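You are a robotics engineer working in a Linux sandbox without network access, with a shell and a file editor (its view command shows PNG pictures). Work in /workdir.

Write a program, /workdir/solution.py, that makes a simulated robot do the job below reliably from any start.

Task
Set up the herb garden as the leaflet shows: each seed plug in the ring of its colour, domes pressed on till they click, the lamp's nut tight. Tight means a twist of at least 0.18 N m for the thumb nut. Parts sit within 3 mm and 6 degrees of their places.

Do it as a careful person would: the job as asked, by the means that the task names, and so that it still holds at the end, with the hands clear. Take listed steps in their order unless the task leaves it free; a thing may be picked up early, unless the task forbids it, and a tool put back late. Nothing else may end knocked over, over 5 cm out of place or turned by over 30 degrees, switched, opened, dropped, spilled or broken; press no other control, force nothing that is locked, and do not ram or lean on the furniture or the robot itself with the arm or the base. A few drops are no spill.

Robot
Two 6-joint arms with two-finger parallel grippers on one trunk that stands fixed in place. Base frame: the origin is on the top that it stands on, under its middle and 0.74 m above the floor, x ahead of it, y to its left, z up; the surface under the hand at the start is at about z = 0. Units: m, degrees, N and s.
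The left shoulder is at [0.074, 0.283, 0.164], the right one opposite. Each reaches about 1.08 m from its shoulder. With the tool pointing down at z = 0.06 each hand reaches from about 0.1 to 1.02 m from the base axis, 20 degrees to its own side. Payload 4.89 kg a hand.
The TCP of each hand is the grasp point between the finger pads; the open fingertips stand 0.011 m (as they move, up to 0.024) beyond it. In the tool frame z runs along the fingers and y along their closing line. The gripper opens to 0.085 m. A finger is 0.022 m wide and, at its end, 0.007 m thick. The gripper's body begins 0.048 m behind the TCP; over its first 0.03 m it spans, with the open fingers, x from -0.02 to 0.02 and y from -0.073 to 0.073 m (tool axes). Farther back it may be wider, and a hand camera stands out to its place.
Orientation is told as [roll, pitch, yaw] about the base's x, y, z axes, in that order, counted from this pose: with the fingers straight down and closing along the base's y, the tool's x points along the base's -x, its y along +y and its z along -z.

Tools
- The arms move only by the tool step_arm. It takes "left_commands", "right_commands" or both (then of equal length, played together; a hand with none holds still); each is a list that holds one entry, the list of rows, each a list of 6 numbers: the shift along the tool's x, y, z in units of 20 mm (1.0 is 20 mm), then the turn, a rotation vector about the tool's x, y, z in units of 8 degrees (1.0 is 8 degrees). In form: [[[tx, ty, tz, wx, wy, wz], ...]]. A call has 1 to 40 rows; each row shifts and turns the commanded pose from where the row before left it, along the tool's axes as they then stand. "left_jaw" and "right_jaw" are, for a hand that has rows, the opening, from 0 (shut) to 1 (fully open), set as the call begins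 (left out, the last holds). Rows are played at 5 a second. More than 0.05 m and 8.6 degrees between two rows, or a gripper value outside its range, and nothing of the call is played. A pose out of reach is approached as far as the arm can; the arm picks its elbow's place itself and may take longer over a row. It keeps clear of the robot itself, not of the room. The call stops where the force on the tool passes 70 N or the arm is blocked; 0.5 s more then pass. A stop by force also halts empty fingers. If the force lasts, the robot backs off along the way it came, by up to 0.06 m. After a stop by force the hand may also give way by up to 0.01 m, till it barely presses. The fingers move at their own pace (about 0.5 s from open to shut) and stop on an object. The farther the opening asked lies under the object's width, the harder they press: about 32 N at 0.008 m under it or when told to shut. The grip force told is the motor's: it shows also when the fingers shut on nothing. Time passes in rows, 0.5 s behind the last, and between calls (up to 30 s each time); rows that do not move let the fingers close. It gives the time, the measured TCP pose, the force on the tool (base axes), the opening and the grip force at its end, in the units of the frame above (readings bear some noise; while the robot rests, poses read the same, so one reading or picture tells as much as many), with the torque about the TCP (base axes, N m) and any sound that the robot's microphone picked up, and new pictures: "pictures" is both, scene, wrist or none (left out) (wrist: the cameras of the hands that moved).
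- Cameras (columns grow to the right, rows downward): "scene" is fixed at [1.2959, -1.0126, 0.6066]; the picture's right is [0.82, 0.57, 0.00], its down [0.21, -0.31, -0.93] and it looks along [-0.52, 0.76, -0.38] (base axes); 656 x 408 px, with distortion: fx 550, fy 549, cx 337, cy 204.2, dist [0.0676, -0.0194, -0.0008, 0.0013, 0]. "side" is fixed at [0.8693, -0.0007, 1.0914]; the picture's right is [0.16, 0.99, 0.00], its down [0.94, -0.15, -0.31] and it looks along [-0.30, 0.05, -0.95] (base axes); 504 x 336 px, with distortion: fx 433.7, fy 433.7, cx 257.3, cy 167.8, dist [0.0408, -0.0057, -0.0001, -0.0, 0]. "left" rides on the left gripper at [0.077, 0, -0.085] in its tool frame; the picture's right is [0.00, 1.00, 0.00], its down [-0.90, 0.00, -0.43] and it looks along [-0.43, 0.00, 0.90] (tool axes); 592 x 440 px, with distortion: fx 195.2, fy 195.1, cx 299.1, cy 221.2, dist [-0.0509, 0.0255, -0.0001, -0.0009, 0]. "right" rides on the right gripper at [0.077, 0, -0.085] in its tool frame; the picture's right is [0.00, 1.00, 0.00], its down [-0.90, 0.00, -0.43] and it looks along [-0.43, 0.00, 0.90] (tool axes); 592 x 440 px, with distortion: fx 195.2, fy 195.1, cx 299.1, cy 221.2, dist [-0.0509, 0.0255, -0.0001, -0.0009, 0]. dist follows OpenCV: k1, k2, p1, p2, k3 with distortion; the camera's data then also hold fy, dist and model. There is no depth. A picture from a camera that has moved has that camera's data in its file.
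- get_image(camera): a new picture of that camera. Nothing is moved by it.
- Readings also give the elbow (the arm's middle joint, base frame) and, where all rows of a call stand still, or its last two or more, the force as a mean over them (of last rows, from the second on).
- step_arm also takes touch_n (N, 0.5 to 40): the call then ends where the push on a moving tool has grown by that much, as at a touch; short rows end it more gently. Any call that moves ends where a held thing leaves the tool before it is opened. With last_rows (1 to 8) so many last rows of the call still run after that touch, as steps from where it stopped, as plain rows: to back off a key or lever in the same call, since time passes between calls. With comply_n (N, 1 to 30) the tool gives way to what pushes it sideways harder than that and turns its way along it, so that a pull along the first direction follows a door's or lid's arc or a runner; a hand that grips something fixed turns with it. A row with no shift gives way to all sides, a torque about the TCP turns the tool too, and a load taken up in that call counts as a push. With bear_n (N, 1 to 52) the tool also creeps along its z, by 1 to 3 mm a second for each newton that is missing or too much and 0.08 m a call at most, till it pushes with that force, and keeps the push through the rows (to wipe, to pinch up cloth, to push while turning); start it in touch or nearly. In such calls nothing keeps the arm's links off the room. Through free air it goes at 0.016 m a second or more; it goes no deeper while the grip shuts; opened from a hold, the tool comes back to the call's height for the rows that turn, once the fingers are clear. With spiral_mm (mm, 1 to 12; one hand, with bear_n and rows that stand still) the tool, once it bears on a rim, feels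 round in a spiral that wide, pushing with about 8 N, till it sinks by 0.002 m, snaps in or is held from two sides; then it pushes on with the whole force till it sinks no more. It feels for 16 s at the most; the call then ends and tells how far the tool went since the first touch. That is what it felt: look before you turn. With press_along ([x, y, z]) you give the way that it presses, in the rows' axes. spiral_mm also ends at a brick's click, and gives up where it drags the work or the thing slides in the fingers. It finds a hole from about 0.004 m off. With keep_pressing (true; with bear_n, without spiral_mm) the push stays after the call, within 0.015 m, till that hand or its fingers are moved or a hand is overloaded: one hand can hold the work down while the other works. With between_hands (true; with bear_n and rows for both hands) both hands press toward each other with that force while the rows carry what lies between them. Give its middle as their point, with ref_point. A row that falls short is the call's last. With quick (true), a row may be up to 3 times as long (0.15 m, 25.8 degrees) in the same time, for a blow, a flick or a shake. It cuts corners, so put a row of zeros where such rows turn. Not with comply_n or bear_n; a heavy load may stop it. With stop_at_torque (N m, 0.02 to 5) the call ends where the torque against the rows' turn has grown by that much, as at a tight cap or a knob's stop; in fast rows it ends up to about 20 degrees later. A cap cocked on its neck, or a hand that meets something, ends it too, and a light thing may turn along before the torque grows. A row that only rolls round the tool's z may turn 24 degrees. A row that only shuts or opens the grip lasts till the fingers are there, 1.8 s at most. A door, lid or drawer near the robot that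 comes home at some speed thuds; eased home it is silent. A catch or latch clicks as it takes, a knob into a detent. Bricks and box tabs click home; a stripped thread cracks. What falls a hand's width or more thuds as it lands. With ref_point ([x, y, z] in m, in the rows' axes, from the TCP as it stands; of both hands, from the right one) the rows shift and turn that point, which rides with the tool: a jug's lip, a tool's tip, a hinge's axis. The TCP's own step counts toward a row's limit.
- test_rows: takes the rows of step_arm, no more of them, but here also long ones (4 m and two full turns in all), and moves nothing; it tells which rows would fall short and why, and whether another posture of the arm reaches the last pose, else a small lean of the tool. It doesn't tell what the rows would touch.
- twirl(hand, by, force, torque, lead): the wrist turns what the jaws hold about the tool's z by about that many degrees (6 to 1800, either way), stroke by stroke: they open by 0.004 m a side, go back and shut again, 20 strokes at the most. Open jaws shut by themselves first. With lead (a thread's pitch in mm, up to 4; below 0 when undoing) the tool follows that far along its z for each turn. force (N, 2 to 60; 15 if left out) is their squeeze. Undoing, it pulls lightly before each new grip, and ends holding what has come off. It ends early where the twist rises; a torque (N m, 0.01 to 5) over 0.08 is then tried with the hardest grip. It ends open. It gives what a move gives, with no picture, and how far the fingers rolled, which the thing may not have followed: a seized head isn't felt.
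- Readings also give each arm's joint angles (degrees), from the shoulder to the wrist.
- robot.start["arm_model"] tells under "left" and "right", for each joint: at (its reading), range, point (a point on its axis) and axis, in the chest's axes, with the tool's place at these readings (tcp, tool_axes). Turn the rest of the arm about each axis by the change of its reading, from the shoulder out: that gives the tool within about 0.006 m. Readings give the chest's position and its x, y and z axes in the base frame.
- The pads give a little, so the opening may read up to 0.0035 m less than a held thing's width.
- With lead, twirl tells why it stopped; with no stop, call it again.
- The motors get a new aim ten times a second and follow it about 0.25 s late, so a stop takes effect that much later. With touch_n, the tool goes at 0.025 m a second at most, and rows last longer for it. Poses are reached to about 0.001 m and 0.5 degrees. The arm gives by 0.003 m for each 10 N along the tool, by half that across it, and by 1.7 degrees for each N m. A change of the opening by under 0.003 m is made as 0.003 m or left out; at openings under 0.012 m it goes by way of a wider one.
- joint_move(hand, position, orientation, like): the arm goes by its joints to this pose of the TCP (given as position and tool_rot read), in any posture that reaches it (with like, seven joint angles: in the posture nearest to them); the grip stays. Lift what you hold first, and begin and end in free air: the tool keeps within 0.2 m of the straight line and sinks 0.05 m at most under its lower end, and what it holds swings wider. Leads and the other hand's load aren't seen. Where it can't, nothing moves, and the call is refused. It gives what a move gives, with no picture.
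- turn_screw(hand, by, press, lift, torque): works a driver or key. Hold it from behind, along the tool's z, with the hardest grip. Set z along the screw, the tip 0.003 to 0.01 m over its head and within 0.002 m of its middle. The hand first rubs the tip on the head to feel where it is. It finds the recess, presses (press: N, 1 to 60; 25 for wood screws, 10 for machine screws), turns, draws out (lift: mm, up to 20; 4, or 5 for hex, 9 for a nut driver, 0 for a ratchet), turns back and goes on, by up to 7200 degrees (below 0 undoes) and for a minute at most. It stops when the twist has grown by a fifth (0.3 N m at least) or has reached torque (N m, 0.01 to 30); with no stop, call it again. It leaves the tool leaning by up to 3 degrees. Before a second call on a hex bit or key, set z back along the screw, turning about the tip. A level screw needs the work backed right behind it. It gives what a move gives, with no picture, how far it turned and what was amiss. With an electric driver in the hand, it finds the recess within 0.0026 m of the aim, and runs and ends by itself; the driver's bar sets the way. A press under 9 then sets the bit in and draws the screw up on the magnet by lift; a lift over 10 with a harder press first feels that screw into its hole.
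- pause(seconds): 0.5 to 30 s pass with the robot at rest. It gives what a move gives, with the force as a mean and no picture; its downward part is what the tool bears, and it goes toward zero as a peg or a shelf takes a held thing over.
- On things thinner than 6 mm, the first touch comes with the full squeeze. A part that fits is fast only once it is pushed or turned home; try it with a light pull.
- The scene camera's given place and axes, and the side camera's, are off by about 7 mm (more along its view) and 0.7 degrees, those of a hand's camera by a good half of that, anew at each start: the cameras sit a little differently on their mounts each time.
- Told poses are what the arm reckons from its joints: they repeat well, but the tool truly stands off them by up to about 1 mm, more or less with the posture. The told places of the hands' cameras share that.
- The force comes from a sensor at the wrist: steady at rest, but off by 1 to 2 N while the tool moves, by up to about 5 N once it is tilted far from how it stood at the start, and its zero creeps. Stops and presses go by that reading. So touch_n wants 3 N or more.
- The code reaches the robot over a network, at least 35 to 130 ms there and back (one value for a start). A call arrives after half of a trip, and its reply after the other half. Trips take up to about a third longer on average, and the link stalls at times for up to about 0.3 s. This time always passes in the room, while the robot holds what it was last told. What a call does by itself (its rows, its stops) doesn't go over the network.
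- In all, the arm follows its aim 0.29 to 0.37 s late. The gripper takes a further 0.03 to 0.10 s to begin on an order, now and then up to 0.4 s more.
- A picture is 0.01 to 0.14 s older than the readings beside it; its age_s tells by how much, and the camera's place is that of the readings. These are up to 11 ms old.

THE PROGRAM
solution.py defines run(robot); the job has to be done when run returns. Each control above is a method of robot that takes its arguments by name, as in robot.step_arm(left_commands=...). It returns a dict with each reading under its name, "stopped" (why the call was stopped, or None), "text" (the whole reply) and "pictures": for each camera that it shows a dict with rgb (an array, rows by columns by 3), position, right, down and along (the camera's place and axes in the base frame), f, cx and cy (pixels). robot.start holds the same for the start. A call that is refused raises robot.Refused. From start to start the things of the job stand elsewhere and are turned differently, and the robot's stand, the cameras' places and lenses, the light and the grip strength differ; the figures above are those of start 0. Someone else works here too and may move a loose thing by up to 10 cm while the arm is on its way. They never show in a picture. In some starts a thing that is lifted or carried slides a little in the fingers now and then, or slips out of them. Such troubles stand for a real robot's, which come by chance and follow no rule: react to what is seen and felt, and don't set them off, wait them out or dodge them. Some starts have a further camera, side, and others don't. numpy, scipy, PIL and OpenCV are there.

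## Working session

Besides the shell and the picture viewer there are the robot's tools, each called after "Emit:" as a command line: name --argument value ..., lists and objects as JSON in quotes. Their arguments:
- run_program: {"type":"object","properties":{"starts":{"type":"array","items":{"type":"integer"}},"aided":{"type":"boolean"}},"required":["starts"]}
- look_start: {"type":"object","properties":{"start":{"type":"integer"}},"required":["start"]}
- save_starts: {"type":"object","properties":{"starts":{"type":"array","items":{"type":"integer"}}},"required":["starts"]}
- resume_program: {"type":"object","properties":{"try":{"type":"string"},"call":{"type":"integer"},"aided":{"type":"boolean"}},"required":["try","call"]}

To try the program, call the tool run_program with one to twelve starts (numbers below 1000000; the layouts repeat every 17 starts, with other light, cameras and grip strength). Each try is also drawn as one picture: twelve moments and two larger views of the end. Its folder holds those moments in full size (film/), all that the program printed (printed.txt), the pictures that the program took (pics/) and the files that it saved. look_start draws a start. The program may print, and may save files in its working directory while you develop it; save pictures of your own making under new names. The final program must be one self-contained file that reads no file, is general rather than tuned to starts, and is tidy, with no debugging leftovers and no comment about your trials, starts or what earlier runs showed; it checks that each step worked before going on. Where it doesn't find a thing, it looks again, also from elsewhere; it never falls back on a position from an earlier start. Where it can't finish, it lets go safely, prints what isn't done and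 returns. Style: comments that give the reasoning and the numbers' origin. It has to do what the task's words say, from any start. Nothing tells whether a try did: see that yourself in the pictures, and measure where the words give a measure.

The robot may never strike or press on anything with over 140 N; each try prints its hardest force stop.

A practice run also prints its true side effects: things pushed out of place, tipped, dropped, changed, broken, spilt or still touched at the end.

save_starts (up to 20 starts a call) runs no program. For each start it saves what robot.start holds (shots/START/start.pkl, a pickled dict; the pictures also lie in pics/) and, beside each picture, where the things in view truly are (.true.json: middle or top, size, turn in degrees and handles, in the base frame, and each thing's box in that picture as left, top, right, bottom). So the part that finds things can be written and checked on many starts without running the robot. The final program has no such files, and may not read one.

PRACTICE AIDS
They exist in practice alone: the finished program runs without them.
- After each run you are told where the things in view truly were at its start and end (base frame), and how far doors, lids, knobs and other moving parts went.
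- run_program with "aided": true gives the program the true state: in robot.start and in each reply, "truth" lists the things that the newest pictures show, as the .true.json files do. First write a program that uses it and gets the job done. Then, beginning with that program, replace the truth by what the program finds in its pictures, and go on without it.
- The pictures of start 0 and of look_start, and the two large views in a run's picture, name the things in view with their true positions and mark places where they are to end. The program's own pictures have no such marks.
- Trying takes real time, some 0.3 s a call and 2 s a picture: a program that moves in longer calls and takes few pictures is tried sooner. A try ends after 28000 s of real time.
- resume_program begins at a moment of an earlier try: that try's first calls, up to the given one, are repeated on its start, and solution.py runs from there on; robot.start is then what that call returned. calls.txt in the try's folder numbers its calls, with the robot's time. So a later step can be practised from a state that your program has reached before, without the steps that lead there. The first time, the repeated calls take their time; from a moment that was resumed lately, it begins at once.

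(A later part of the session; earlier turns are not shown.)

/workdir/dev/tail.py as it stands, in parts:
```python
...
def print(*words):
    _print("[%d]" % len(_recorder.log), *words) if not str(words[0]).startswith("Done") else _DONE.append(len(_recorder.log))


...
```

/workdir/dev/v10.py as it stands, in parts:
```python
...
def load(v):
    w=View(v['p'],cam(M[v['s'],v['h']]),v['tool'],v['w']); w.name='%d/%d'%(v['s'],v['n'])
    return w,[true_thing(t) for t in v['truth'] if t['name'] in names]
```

```bash
cd /workdir; ls; ls runs | tail -30; cat dev/endcheck.py; wc -l solution.py
```

```text
__pycache__
build.sh
dev
pics
runs
shots
solution.py
src
start0
tmp
027_start1046
027_start1047
027_start1048
027_start1049
027_start1050
027_start1051
028_start1043
028_start1046
028_start1048
028_start1052
028_start1053
028_start1054
028_start1055
028_start1056
028_start1057
028_start1058
028_start1059
028_start1060
029_start200
029_start201
029_start202
029_start203
029_start204
029_start205
029_start206
029_start207
029_start208
029_start209
029_start210
029_start211
"""true end places (copied from the replies) in the tank's frame, against the seats; mm"""
import numpy as np,sys
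# tank x y yaw | deck x y yaw | basil chive catnip (x y) | post | lamp x y yaw | nut
D={200:"500 -55 -36 494 -64 -36 433 -12 497 -59 563 -105 531 -11 511 -36 -37 530 -11",
201:"546 -12 -47 538 -20 -47 488 42 544 -16 598 -75 585 25 561 4 -48 584 24",
202:"521 -13 88 532 -13 89 525 -92 527 -13 529 66 467 -11 499 -13 87 468 -11",
203:"524 -70 8 526 -81 8 447 -87 526 -76 605 -63 516 -16 521 -48 8 517 -17",
204:"515 -74 7 516 -86 7 437 -90 516 -80 596 -70 509 -20 513 -52 6 510 -22",
205:"528 -112 166 531 -100 166 608 -125 530 -105 452 -86 514 -164 523 -133 165 515 -163",
206:"463 -93 -33 457 -103 -33 394 -55 460 -98 527 -142 492 -48 474 -74 -34 492 -49",
207:"513 -120 90 525 -120 90 519 -200 520 -120 521 -41 459 -120 491 -120 88 460 -120",
208:"532 -113 -158 528 -102 -158 604 -76 531 -107 457 -138 552 -164 540 -133 -158 552 -162",
209:"518 -142 7 520 -153 7 440 -156 520 -147 599 -136 511 -88 515 -120 6 511 -89",
210:"518 -66 -153 513 -56 -152 587 -24 516 -61 446 -98 542 -114 527 -86 -153 541 -114",
211:"548 -97 16 552 -108 16 474 -124 550 -101 628 -81 533 -45 541 -77 14 533 -46"}
for s,t in D.items():
    v=np.array(t.split(),float); a=np.radians(v[2]); R=np.array([[np.cos(a),-np.sin(a)],[np.sin(a),np.cos(a)]])
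    loc=lambda p:(p-v[:2])@R+(0,11.25)   # the tank's middle includes its socket
    want=[(v[3:5],(0,0)),(v[6:8],(-80,6)),(v[8:10],(0,6)),(v[10:12],(80,6)),(v[12:14],(0,66.3)),(v[14:16],(0,66.3-31)),(v[17:19],(0,66.3))]
    print(s,[round(float(np.linalg.norm(loc(p)-w)),1) for p,w in want],'yaw deck %d lamp %d'%(v[5]-v[2],v[16]-v[2]))
1890 solution.py
```

```bash
cd /workdir; cat src/1_shapes.py
```

```text
"""Set up the herb garden as its leaflet shows.

The leaflet's order is: deck on the tank, baskets in the rings, plugs in the
baskets, domes on the baskets, post in its socket, lamp on the post, thumb nut.

Every part is a small model made of convex pieces. The hand cameras find a part
by its colour and measure it by fitting the model's outline to the edges in the
picture. The fits of the kit leave about half a millimetre, much less than the
cameras are off on their mounts, so each camera is first calibrated on the tank.

Lengths are in metres and angles in degrees, but for the kit's own measures,
which are in millimetres. A pose is a 4 x 4 matrix in the robot's base frame.
"""

import collections
import functools
import itertools
from dataclasses import dataclass, replace

import cv2
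import numpy as np
from scipy.spatial import ConvexHull
from scipy.spatial.distance import cdist
from scipy.spatial.transform import Rotation

MM = 0.001
X, Y, Z = np.eye(3)


# ---------------------------------------------------------------- geometry

def unit(vectors):
    return vectors / (np.linalg.norm(vectors, axis=-1, keepdims=True) + 1e-12)


def frame(place=(0, 0, 0), axes=np.eye(3)):
    pose = np.eye(4)
    pose[:3, :3], pose[:3, 3] = axes, place
    return pose


def turn(axis, degrees):
    return frame(axes=cv2.Rodrigues(axis * np.radians(degrees))[0])


def shifted(pose, shift):
    return frame(shift) @ pose


def carry(pose, points):
    """Points given in a frame, as they lie in the frame that the pose is told in."""
    return points @ pose[:3, :3].T + pose[:3, 3]


def relative(base, pose):
    return np.linalg.solve(base, pose)


def turn_of(pose):
    """The pose's turn as a rotation vector in degrees."""
    return Rotation.from_matrix(pose[:3, :3]).as_rotvec(degrees=True)


def twist(amounts, pivot, axes=np.eye(3)):
    """The motion by three shifts along the axes and three turns (rad) about them at the pivot."""
    spin = cv2.Rodrigues(axes @ amounts[3:])[0]
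    return frame(pivot + axes @ amounts[:3] - spin @ pivot, spin)


def angle(a, b):
    return np.degrees(np.arccos(np.clip(unit(a) @ unit(b), -1, 1)))


def heading(pose):
    return np.degrees(np.arctan2(pose[1, 0], pose[0, 0]))


def upright(pose, height):
    return frame((*pose[:2, 3], height)) @ turn(Z, heading(pose))


# ------------------------------------------------------------------ models

def lathe(*profile, x=0.0, y=0.0):
    """Corners of a round body, from (radius, height) pairs in millimetres."""
    around = np.linspace(0, 2 * np.pi, 32, endpoint=False)
    # A polygon of 32 sides lies 0.3 % inside its circle on average.
    ring = 1.003 * np.c_[np.cos(around), np.sin(around), 0 * around]
    return MM * np.vstack([r * ring + (x, y, z) for r, z in profile])


def block(xs, ys, zs, corner=0.0):
    """Corners of a box given in millimetres, its upright edges rounded by `corner`."""
    rim = [(x - np.sign(np.cos(a)) * corner + corner * np.cos(a),
            y - np.sign(np.sin(a)) * corner + corner * np.sin(a))
           for a in np.radians(np.arange(9, 360, 18))
           for x, y in [(xs[int(np.cos(a) > 0)], ys[int(np.sin(a) > 0)])]]
    return MM * np.unique([(x, y, z) for x, y in rim for z in zs], axis=0)


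class Solid:
    """A convex body. Its outline shows where `colour` ends (None: any edge may be it)."""

    facing = None
    side = 1

    def __init__(self, points, colour=None, drawn=True):
        self.points, self.colour, self.drawn = points, colour, drawn
        self.planes = np.unique(ConvexHull(points).equations.round(6), axis=0)
        self.middle = (points.min(0) + points.max(0)) / 2
        self.radius = np.linalg.norm(points - self.middle, axis=1).max()


class Face:
    """A flat convex patch on a part. With side -1 it is a hole in `colour`."""

    drawn = True

    def __init__(self, points, colour=None, facing=Z, side=1):
        self.points, self.colour, self.facing, self.side = points, colour, facing, side


def white_box(xs, ys, zs, ways=(Z,)):
    """White plastic shows its colour only on the face that is up, so each face stands alone."""
    points = block(xs, ys, zs)
    faces = [Face(points[np.isclose(points @ way, (points @ way).max())], "white", way)
             for way in ways]
    return [Solid(points, "white", drawn=False), *faces]


@dataclass(eq=False)
class Kind:
    """What a part looks like, how it can lie and how it is handled (millimetres, degrees)."""

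    name: str
    colour: str
    pieces: list
    rests: tuple = ((X, 0),)        # the turns from upright in which it can lie
    spins: tuple = (0,)             # turns about its z that leave it the same
    grip: tuple = (0, 0, 0)         # the middle of the band that the pads take
    closings: tuple = ()            # (way, width) in which the pads may close on it
    reach: float = 0.0              # how far the fingertips go beyond the grip
    leans: tuple = (0,)             # of the tool on it when it stands; above 0 the camera is up
    entry: float = 0.0              # height over its seat at which it can first touch
    play: float = 0.0               # it is home if it stops no higher than this over its seat
    wobble: float = 0.3             # how far it can lean in its seat
    squeeze: float = 85.0           # the jaws are told to close so far under its width
    socket: "Kind" = None           # the tight hole that it goes into, if it has one
    slides: bool = False            # whether it goes the last of its way by its own weight

    def __post_init__(self):
        self.solids = [piece for piece in self.pieces if isinstance(piece, Solid)]
        self.centres = np.array([solid.middle for solid in self.solids])
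        self.radii = np.array([solid.radius for solid in self.solids])
        self.points = np.vstack([solid.points for solid in self.solids])
        self.middle = (self.points.min(0) + self.points.max(0)) / 2
        self.radius = np.linalg.norm(self.points - self.middle, axis=1).max()
        self.round = self.spins is ANY_SPIN


ANY_SPIN = tuple(range(0, 360, 15))
# To stand up what lies on its side, the tool shares the quarter turn between picking and setting.
ASLANT = (-30, -42, -54)
RING_PITCH, RING_Y = 80, 6
RINGS = {"green": -RING_PITCH, "purple": 0, "orange": RING_PITCH}
SOCKET_Y = 66.3
POST_LENGTH = 205       # without its stud


def all_round(width):
    return tuple((turn(Z, spin)[:3, 0], width) for spin in ANY_SPIN)


# All measures are the kit's own. A part's origin is at its foot; x runs along
# the row of rings, and y points to the back, where the post's socket is.
SOCKET = Kind("socket", "shade", [
    Solid(block((-15, 15), (55, 77.5), (0, 74)), "tank", drawn=False),
    Face(block((-11.4, 11.4), (SOCKET_Y - 7.4, SOCKET_Y + 7.4), (73.7,)), "shade"),
])

# Its foot is lost in its own shadow, so only the rims are drawn.
TANK = Kind("tank", "tank", [
    Solid(block((-130, 130), (-55, 55), (0, 75), 15.5), "tank", drawn=False),
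    Face(block((-130, 130), (-55, 55), (75,), 15.5), "tank"),
    Face(block((-125.9, 125.9), (-50.9, 50.9), (75,), 11.4)),
    Face(block((-15, 15), (55, 77.5), (74,)), "tank"),
    *SOCKET.pieces,
], wobble=0)

# The pads can take the deck only by its middle ring: the plate is wider than the jaws open.
DECK = Kind("deck", "white", [
    Solid(block((-125, 125), (-50, 50), (0, 7), 8), drawn=False),
    Solid(block((-130, 130), (-55, 55), (7, 11), 12), "white", drawn=False),
    Face(block((-130, 130), (-55, 55), (11,), 12), "white"),
    *[piece for colour, x in RINGS.items() for piece in (
        Solid(lathe((27, 11), (27, 21), x=x, y=RING_Y), colour),
        Face(lathe((21.5, 21), x=x, y=RING_Y), colour, side=-1))],
], grip=(0, RING_Y, 17), closings=all_round(54), reach=5.2, leans=(0, 12, 22), entry=7, play=2.5)

# The fingertips reach 5 mm below the flange, so it is let go over its seat.
# Its cone guides it the rest of the way.
BASKET = Kind("basket", "dark", [
    Solid(lathe((15, 0), (20.5, 45)), "dark"),
    Solid(lathe((25.8, 45), (25.8, 54)), "dark"),
    Solid(lathe((21, 54), (21, 60)), "dark"),
], rests=((X, 0), (X, 77), (X, 180)), spins=ANY_SPIN, grip=(0, 0, 49.5), closings=all_round(52),
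    reach=9.5, leans=(0, 15, 28, 40), entry=45, play=16, slides=True)

# Plants are spoilt by a hard grip: 5 mm under the width gives 18 N instead of 32.
PLUGS = {colour: Kind(f"{colour} plug", colour, [
    Solid(lathe((11.5, 0), (13, 11))),
    Solid(lathe((13.5, 11), (17.6, 46), (17.6, 70)), colour),
    Face(lathe((9, 70)), colour, side=-1),
], rests=((X, 0), (X, 83), (X, 180)), spins=ANY_SPIN, grip=(0, 0, 63), closings=all_round(35.2),
    reach=7, leans=(0, 15, 28), entry=55, play=13, squeeze=5, slides=True) for colour in RINGS}

DOME = Kind("dome", "clear", [
    Solid(lathe((23.2, 0), (23.8, 30), (21.5, 33.2), (8, 35.7)), "clear"),
], rests=((X, 0), (X, 90), (X, 125), (X, 180)), spins=ANY_SPIN, grip=(0, 0, 20),
    closings=all_round(48), reach=8.5, leans=(0, 15, 28, 40), entry=20, play=6.5)

# It lies flat and has to stand. Taken aslant, its upper end passes beside the palm.
# After a fall, either end may lie on the garden, which tilts it by about 25 degrees.
POST = Kind("post", "white", [
    *white_box((-10.8, 10.8), (-6.9, 6.9), (0, POST_LENGTH), (X, Y, Z, -X, -Y, -Z)),
    Solid(lathe((2.7, POST_LENGTH), (2.7, POST_LENGTH + 22)), "metal"),
], rests=tuple((axis, tilt) for tilt in (90, 65, 115) for axis in (X, Y)), spins=(0, 180),
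    grip=(0, 0, 141), closings=((X, 22), (-X, 22), (Y, 14), (-Y, 14)), reach=13, leans=ASLANT,
    entry=50, play=4, wobble=1, socket=SOCKET)

# Its origin is under the hole for the post's stud. It droops till the nut is tight.
LAMP = Kind("lamp", "white", [
    *white_box((-109.5, 109.5), (-77.2, -42.2), (12, 26.8)),
    *white_box((-15.5, 15.5), (-42.2, 15.2), (16, 23.8)),
    Solid(block((-15.5, 15.5), (-11.4, 11.4), (0, 16)), drawn=False),
    Face(lathe((3.4, 23.8)), "white", side=-1),
], grip=(0, -28.2, 20), closings=((X, 30.8), (-X, 30.8)), reach=11, leans=(0, 15),
    entry=38, play=3, wobble=4)

# Started on the stud it stands 6 mm over its seat, which is six turns of the thread.
NUT = Kind("nut", "dark", [
    Solid(lathe((8, 0), (8, 4)), drawn=False),
    Solid(lathe((14.6, 4), (14.6, 16)), "dark"),
], rests=((X, 0), (X, 90)), spins=ANY_SPIN, grip=(0, 0, 10), closings=all_round(29),
    reach=6, entry=14, play=9)

# An A3 sheet leaning back by 30 degrees, on a plate with two gussets. Its origin is
# under its lower edge. The points lie close, since the arms' room is measured to them.
SHEET = MM * np.array([(x, 148.5 * up, 7 + 257 * up) for x in np.linspace(-210, 210, 22)
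                       for up in np.linspace(0, 1, 12)])
STAND = MM * np.array([(x, 183 - 63 * up, 213 * up) for x in (-127, 127)
                       for up in np.linspace(0, 1, 12)])
LEAFLET = Kind("leaflet", "paper", [
    Solid(np.vstack([SHEET, STAND, block((-210, 210), (0, 193), (0,))]), "paper", drawn=False),
    Face(SHEET[[0, 11, -12, -1]], "paper", unit(np.array([0, -257, 148.5]))),
])

# The leaflet's steps. For each part: its name and kind, what takes it, and its seat on that.
STEPS = [
    [("deck", DECK, "tank", (0, 0, 68))],
    [(f"{colour} basket", BASKET, "deck", (x, RING_Y, -24)) for colour, x in RINGS.items()],
    [(f"{colour} plug", PLUGS[colour], f"{colour} basket", (0, 0, 4)) for colour in RINGS],
    [(f"{colour} dome", DOME, f"{colour} basket", (0, 0, 54)) for colour in RINGS],
    [("post", POST, "tank", (0, SOCKET_Y, 25))],
    [("lamp", LAMP, "post", (0, 0, 189))],
    # The drooping lamp pulls its hole forward of the stud by their play.
    [("thumb nut", NUT, "lamp", (0, 0.7, 24))],
]

# How many there are of each kind. Large things come first, so that once found
# they can be left out of the search for small ones of like colour.
KIT = {DECK: 1, LAMP: 1, POST: 1, BASKET: 3, **dict.fromkeys(PLUGS.values(), 1), NUT: 1, DOME: 3}


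@dataclass(eq=False)
class Thing:
    kind: Kind
    pose: np.ndarray
    sure: float = 1.0   # how well the pictures bore it out when it was found
    missed: tuple = ()  # the holds in which the fingers have failed to get it where it lies

    @property
    def middle(self):
        return carry(self.pose, self.kind.middle)

    @property
    def points(self):
        return carry(self.pose, self.kind.points)

    @property
    def foot(self):
        return self.points[:, 2].min()

    @property
    def top(self):
        return self.points[:, 2].max()

    @property
    def tilt(self):
        return angle(self.pose[:3, 2], Z)

    def solids(self):
        return [(solid, self.pose) for solid in self.kind.solids]


def gap(first, second, far=0.03):
    """How far apart two things are at least, up to `far`; below 0 they may overlap.

    Two convex bodies are as far apart as their shadows on any line: tried are
    their faces' normals and the lines across the axes of both.
    """
    there = relative(first.pose, second.pose)
    ours, theirs = first.kind.solids, second.kind.solids
    apart = cdist(first.kind.centres, carry(there, second.kind.centres))
    close = np.argwhere(apart - first.kind.radii[:, None] - second.kind.radii < far)
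    for i, j in close:
        across = np.cross(np.eye(3)[:, None], there[:3, :3].T).reshape(-1, 3)
        across = unit(across[np.linalg.norm(across, axis=1) > 0.01])
        lines = np.vstack([ours[i].planes[:, :3], -theirs[j].planes[:, :3] @ there[:3, :3].T,
                           across, -across]).T
        far = min(far, ((carry(there, theirs[j].points) @ lines).min(0)
                        - (ours[i].points @ lines).max(0)).max())
    return far


def fingertip(opening):
    """How far the tips stand beyond the TCP: they swing on 57.5 mm links, from 11 mm when open."""
    return np.sqrt(0.0575 ** 2 - (opening / 2 - 0.0055) ** 2) - 0.033


def hand(tool, opening):
    return Thing(gripper(round(opening / MM)), tool)


@functools.cache
def gripper(millimetres):
    """The hand at this opening, in the tool's frame: palm, body, camera, pads and knuckles."""
    half, tip = millimetres / 2, fingertip(millimetres * MM) / MM
    pieces = [Solid(block((-22, 22), (-38, 38), (-100, -54))),
              Solid(lathe((40, -100), (40, -200))),
              Solid(block((-56, -25), (-22, 22), (-120, -84))),
              Solid(block((64, 106), (-16, 16), (-120, -80)))]
    pad = [(11, half, tip), (11, half + 7, tip), (11, half, tip - 38), (11, half + 11, tip - 38)]
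    knuckle = [(19.5, half + 2, tip - 44), (19.5, half + 14, tip - 38), (19.5, half + 31, tip - 52),
               (19.5, 62, -94), (19.5, 5, -88)]
    for outline, side in itertools.product((pad, knuckle), (1, -1)):
        pieces.append(Solid(MM * np.array([(s * x, side * y, z) for x, y, z in outline
                                           for s in (1, -1)])))
    return Kind("hand", None, pieces)
```

```bash
cd /workdir; ls runs/028_start1052 runs/029_start200; cat dev/lg.py | head -50; python3 - <<'E'
import pickle,sys
sys.path.insert(0,'/workdir')
r=pickle.load(open('runs/028_start1052/record.pkl','rb'))
print(type(r), len(r))
if isinstance(r,dict): print(r.keys())
else:
    print(type(r[-1])); 
    x=r[-1]
    print(x.keys() if isinstance(x,dict) else [type(i) for i in x])
E
```

```text
runs/028_start1052:
calls.txt
film
film.png
fits.pkl
pics
printed.txt
record.pkl
solution.py

runs/029_start200:
calls.txt
film
film.png
pics
printed.txt
solution.py
"""print the raw log of a run: lg.py RUN from to"""
import sys,pickle,numpy as np
def brief(n,nm,args,r):
    if 'refused' in r: return '#%d %s REFUSED %s'%(n,nm,r['refused'])
    if nm=='get_image': return '#%d img %s'%(n,args['camera'])
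    h='left' if 'left_commands' in args or args.get('hand')=='left' else 'right'
    return '#%d t%.0f %s%s r%d %s p%s %s F%s w%.1f g%.0f %s %s'%(n,r['t'],'' if nm=='step_arm' else nm+' ',h[0],len(args.get(h+'_commands',[[]])[0]),' '.join('%s=%s'%(k.replace(h+'_',''),round(v,3) if isinstance(v,float) else v) for k,v in args.items() if 'commands' not in k and k not in('press_along','hand')),np.round(np.array(r[h+'_position'])*1000,1).tolist(),r[h+'_tool_rot'],r[h+'_ft_force'],r[h+'_width']*1000,r[h+'_finger_force'],(r['stopped'] or '')[:60],[l for l in r['text'].split('\n') if l.startswith(('heard','fingers rolled')) or 'leant' in l] or '')
if __name__=='__main__':
    st,log=pickle.load(open('/workdir/runs/%s/record.pkl'%sys.argv[1],'rb'))
    for i in range(int(sys.argv[2]),min(int(sys.argv[3]),len(log))+1): print(brief(i,*log[i-1][:3]).replace(', ',','))
<class 'tuple'> 2
<class 'list'>
[<class 'tuple'>, <class 'tuple'>, <class 'tuple'>, <class 'tuple'>, <class 'tuple'>, <class 'tuple'>, <class 'tuple'>, <class 'tuple'>, <class 'tuple'>, <class 'tuple'>, <class 'tuple'>, <class 'tuple'>, <class 'tuple'>, <class 'tuple'>, <class 'tuple'>, <class 'tuple'>, <class 'tuple'>, <class 'tuple'>, <class 'tuple'>, <class 'tuple'>, <class 'tuple'>, <class 'tuple'>, <class 'tuple'>, <class 'tuple'>, <class 'tuple'>, <class 'tuple'>, <class 'tuple'>, <class 'tuple'>, <class 'tuple'>, <class 'tuple'>, <class 'tuple'>, <class 'tuple'>, <class 'tuple'>, <class 'tuple'>, <class 'tuple'>, <class 'tuple'>, <class 'tuple'>, <class 'tuple'>, <class 'tuple'>, <class 'tuple'>, <class 'tuple'>, <class 'tuple'>, <class 'tuple'>, <class 'tuple'>, <class 'tuple'>, <class 'tuple'>, <class 'tuple'>, <class 'tuple'>, <class 'tuple'>, <class 'tuple'>, <class 'tuple'>, <class 'tuple'>, <class 'tuple'>,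 <class 'tuple'>, <class 'tuple'>, <class 'tuple'>, <class 'tuple'>, <class 'tuple'>, <class 'tuple'>, <class 'tuple'>, <class 'tuple'>, <class 'tuple'>, <class 'tuple'>, <class 'tuple'>, <class 'tuple'>, <class 'tuple'>, <class 'tuple'>, <class 'tuple'>, <class 'tuple'>, <class 'tuple'>, <class 'tuple'>, <class 'tuple'>, <class 'tuple'>, <class 'tuple'>, <class 'tuple'>, <class 'tuple'>, <class 'tuple'>, <class 'tuple'>, <class 'tuple'>, <class 'tuple'>, <class 'tuple'>, <class 'tuple'>, <class 'tuple'>, <class 'tuple'>, <class 'tuple'>, <class 'tuple'>, <class 'tuple'>, <class 'tuple'>, <class 'tuple'>, <class 'tuple'>, <class 'tuple'>, <class 'tuple'>, <class 'tuple'>, <class 'tuple'>, <class 'tuple'>, <class 'tuple'>, <class 'tuple'>, <class 'tuple'>, <class 'tuple'>, <class 'tuple'>, <class 'tuple'>, <class 'tuple'>, <class 'tuple'>, <class 'tuple'>, <class 'tuple'>, <class 'tuple'>, <class 'tuple'>, <class 'tuple'>, <class 'tuple'>, <class 'tuple'>, <class 'tuple'>, <class 'tuple'>, <class 'tuple'>, <class 'tuple'>, <class 'tuple'>, <class 'tuple'>, <class 'tuple'>, <class 'tuple'>, <class 'tuple'>, <class 'tuple'>, <class 'tuple'>, <class 'tuple'>, <class 'tuple'>, <class 'tuple'>, <class 'tuple'>, <class 'tuple'>, <class 'tuple'>, <class 'tuple'>, <class 'tuple'>, <class 'tuple'>, <class 'tuple'>, <class 'tuple'>, <class 'tuple'>, <class 'tuple'>, <class 'tuple'>, <class 'tuple'>, <class 'tuple'>, <class 'tuple'>, <class 'tuple'>, <class 'tuple'>, <class 'tuple'>, <class 'tuple'>, <class 'tuple'>, <class 'tuple'>, <class 'tuple'>, <class 'tuple'>, <class 'tuple'>, <class 'tuple'>, <class 'tuple'>, <class 'tuple'>, <class 'tuple'>, <class 'tuple'>, <class 'tuple'>, <class 'tuple'>, <class 'tuple'>, <class 'tuple'>, <class 'tuple'>, <class 'tuple'>, <class 'tuple'>,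 <class 'tuple'>, <class 'tuple'>, <class 'tuple'>, <class 'tuple'>, <class 'tuple'>, <class 'tuple'>, <class 'tuple'>, <class 'tuple'>, <class 'tuple'>, <class 'tuple'>, <class 'tuple'>, <class 'tuple'>, <class 'tuple'>, <class 'tuple'>, <class 'tuple'>, <class 'tuple'>, <class 'tuple'>, <class 'tuple'>, <class 'tuple'>, <class 'tuple'>, <class 'tuple'>, <class 'tuple'>, <class 'tuple'>, <class 'tuple'>, <class 'tuple'>, <class 'tuple'>, <class 'tuple'>, <class 'tuple'>, <class 'tuple'>, <class 'tuple'>, <class 'tuple'>, <class 'tuple'>, <class 'tuple'>, <class 'tuple'>, <class 'tuple'>, <class 'tuple'>, <class 'tuple'>, <class 'tuple'>, <class 'tuple'>, <class 'tuple'>, <class 'tuple'>, <class 'tuple'>, <class 'tuple'>, <class 'tuple'>, <class 'tuple'>, <class 'tuple'>, <class 'tuple'>, <class 'tuple'>, <class 'tuple'>, <class 'tuple'>, <class 'tuple'>, <class 'tuple'>, <class 'tuple'>, <class 'tuple'>, <class 'tuple'>, <class 'tuple'>, <class 'tuple'>, <class 'tuple'>, <class 'tuple'>, <class 'tuple'>, <class 'tuple'>, <class 'tuple'>, <class 'tuple'>, <class 'tuple'>, <class 'tuple'>, <class 'tuple'>, <class 'tuple'>, <class 'tuple'>, <class 'tuple'>, <class 'tuple'>, <class 'tuple'>, <class 'tuple'>, <class 'tuple'>, <class 'tuple'>, <class 'tuple'>, <class 'tuple'>, <class 'tuple'>, <class 'tuple'>, <class 'tuple'>, <class 'tuple'>, <class 'tuple'>, <class 'tuple'>, <class 'tuple'>, <class 'tuple'>, <class 'tuple'>, <class 'tuple'>, <class 'tuple'>, <class 'tuple'>, <class 'tuple'>, <class 'tuple'>, <class 'tuple'>, <class 'tuple'>, <class 'tuple'>, <class 'tuple'>, <class 'tuple'>, <class 'tuple'>, <class 'tuple'>, <class 'tuple'>, <class 'tuple'>, <class 'tuple'>, <class 'tuple'>, <class 'tuple'>, <class 'tuple'>, <class 'tuple'>, <class 'tuple'>, <class 'tuple'>,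 <class 'tuple'>, <class 'tuple'>, <class 'tuple'>, <class 'tuple'>, <class 'tuple'>, <class 'tuple'>, <class 'tuple'>, <class 'tuple'>, <class 'tuple'>, <class 'tuple'>, <class 'tuple'>, <class 'tuple'>, <class 'tuple'>, <class 'tuple'>, <class 'tuple'>, <class 'tuple'>, <class 'tuple'>, <class 'tuple'>, <class 'tuple'>, <class 'tuple'>, <class 'tuple'>, <class 'tuple'>, <class 'tuple'>, <class 'tuple'>, <class 'tuple'>, <class 'tuple'>, <class 'tuple'>, <class 'tuple'>, <class 'tuple'>, <class 'tuple'>, <class 'tuple'>, <class 'tuple'>, <class 'tuple'>, <class 'tuple'>, <class 'tuple'>, <class 'tuple'>, <class 'tuple'>, <class 'tuple'>, <class 'tuple'>, <class 'tuple'>, <class 'tuple'>, <class 'tuple'>, <class 'tuple'>, <class 'tuple'>, <class 'tuple'>, <class 'tuple'>, <class 'tuple'>, <class 'tuple'>, <class 'tuple'>, <class 'tuple'>, <class 'tuple'>, <class 'tuple'>, <class 'tuple'>, <class 'tuple'>]
```

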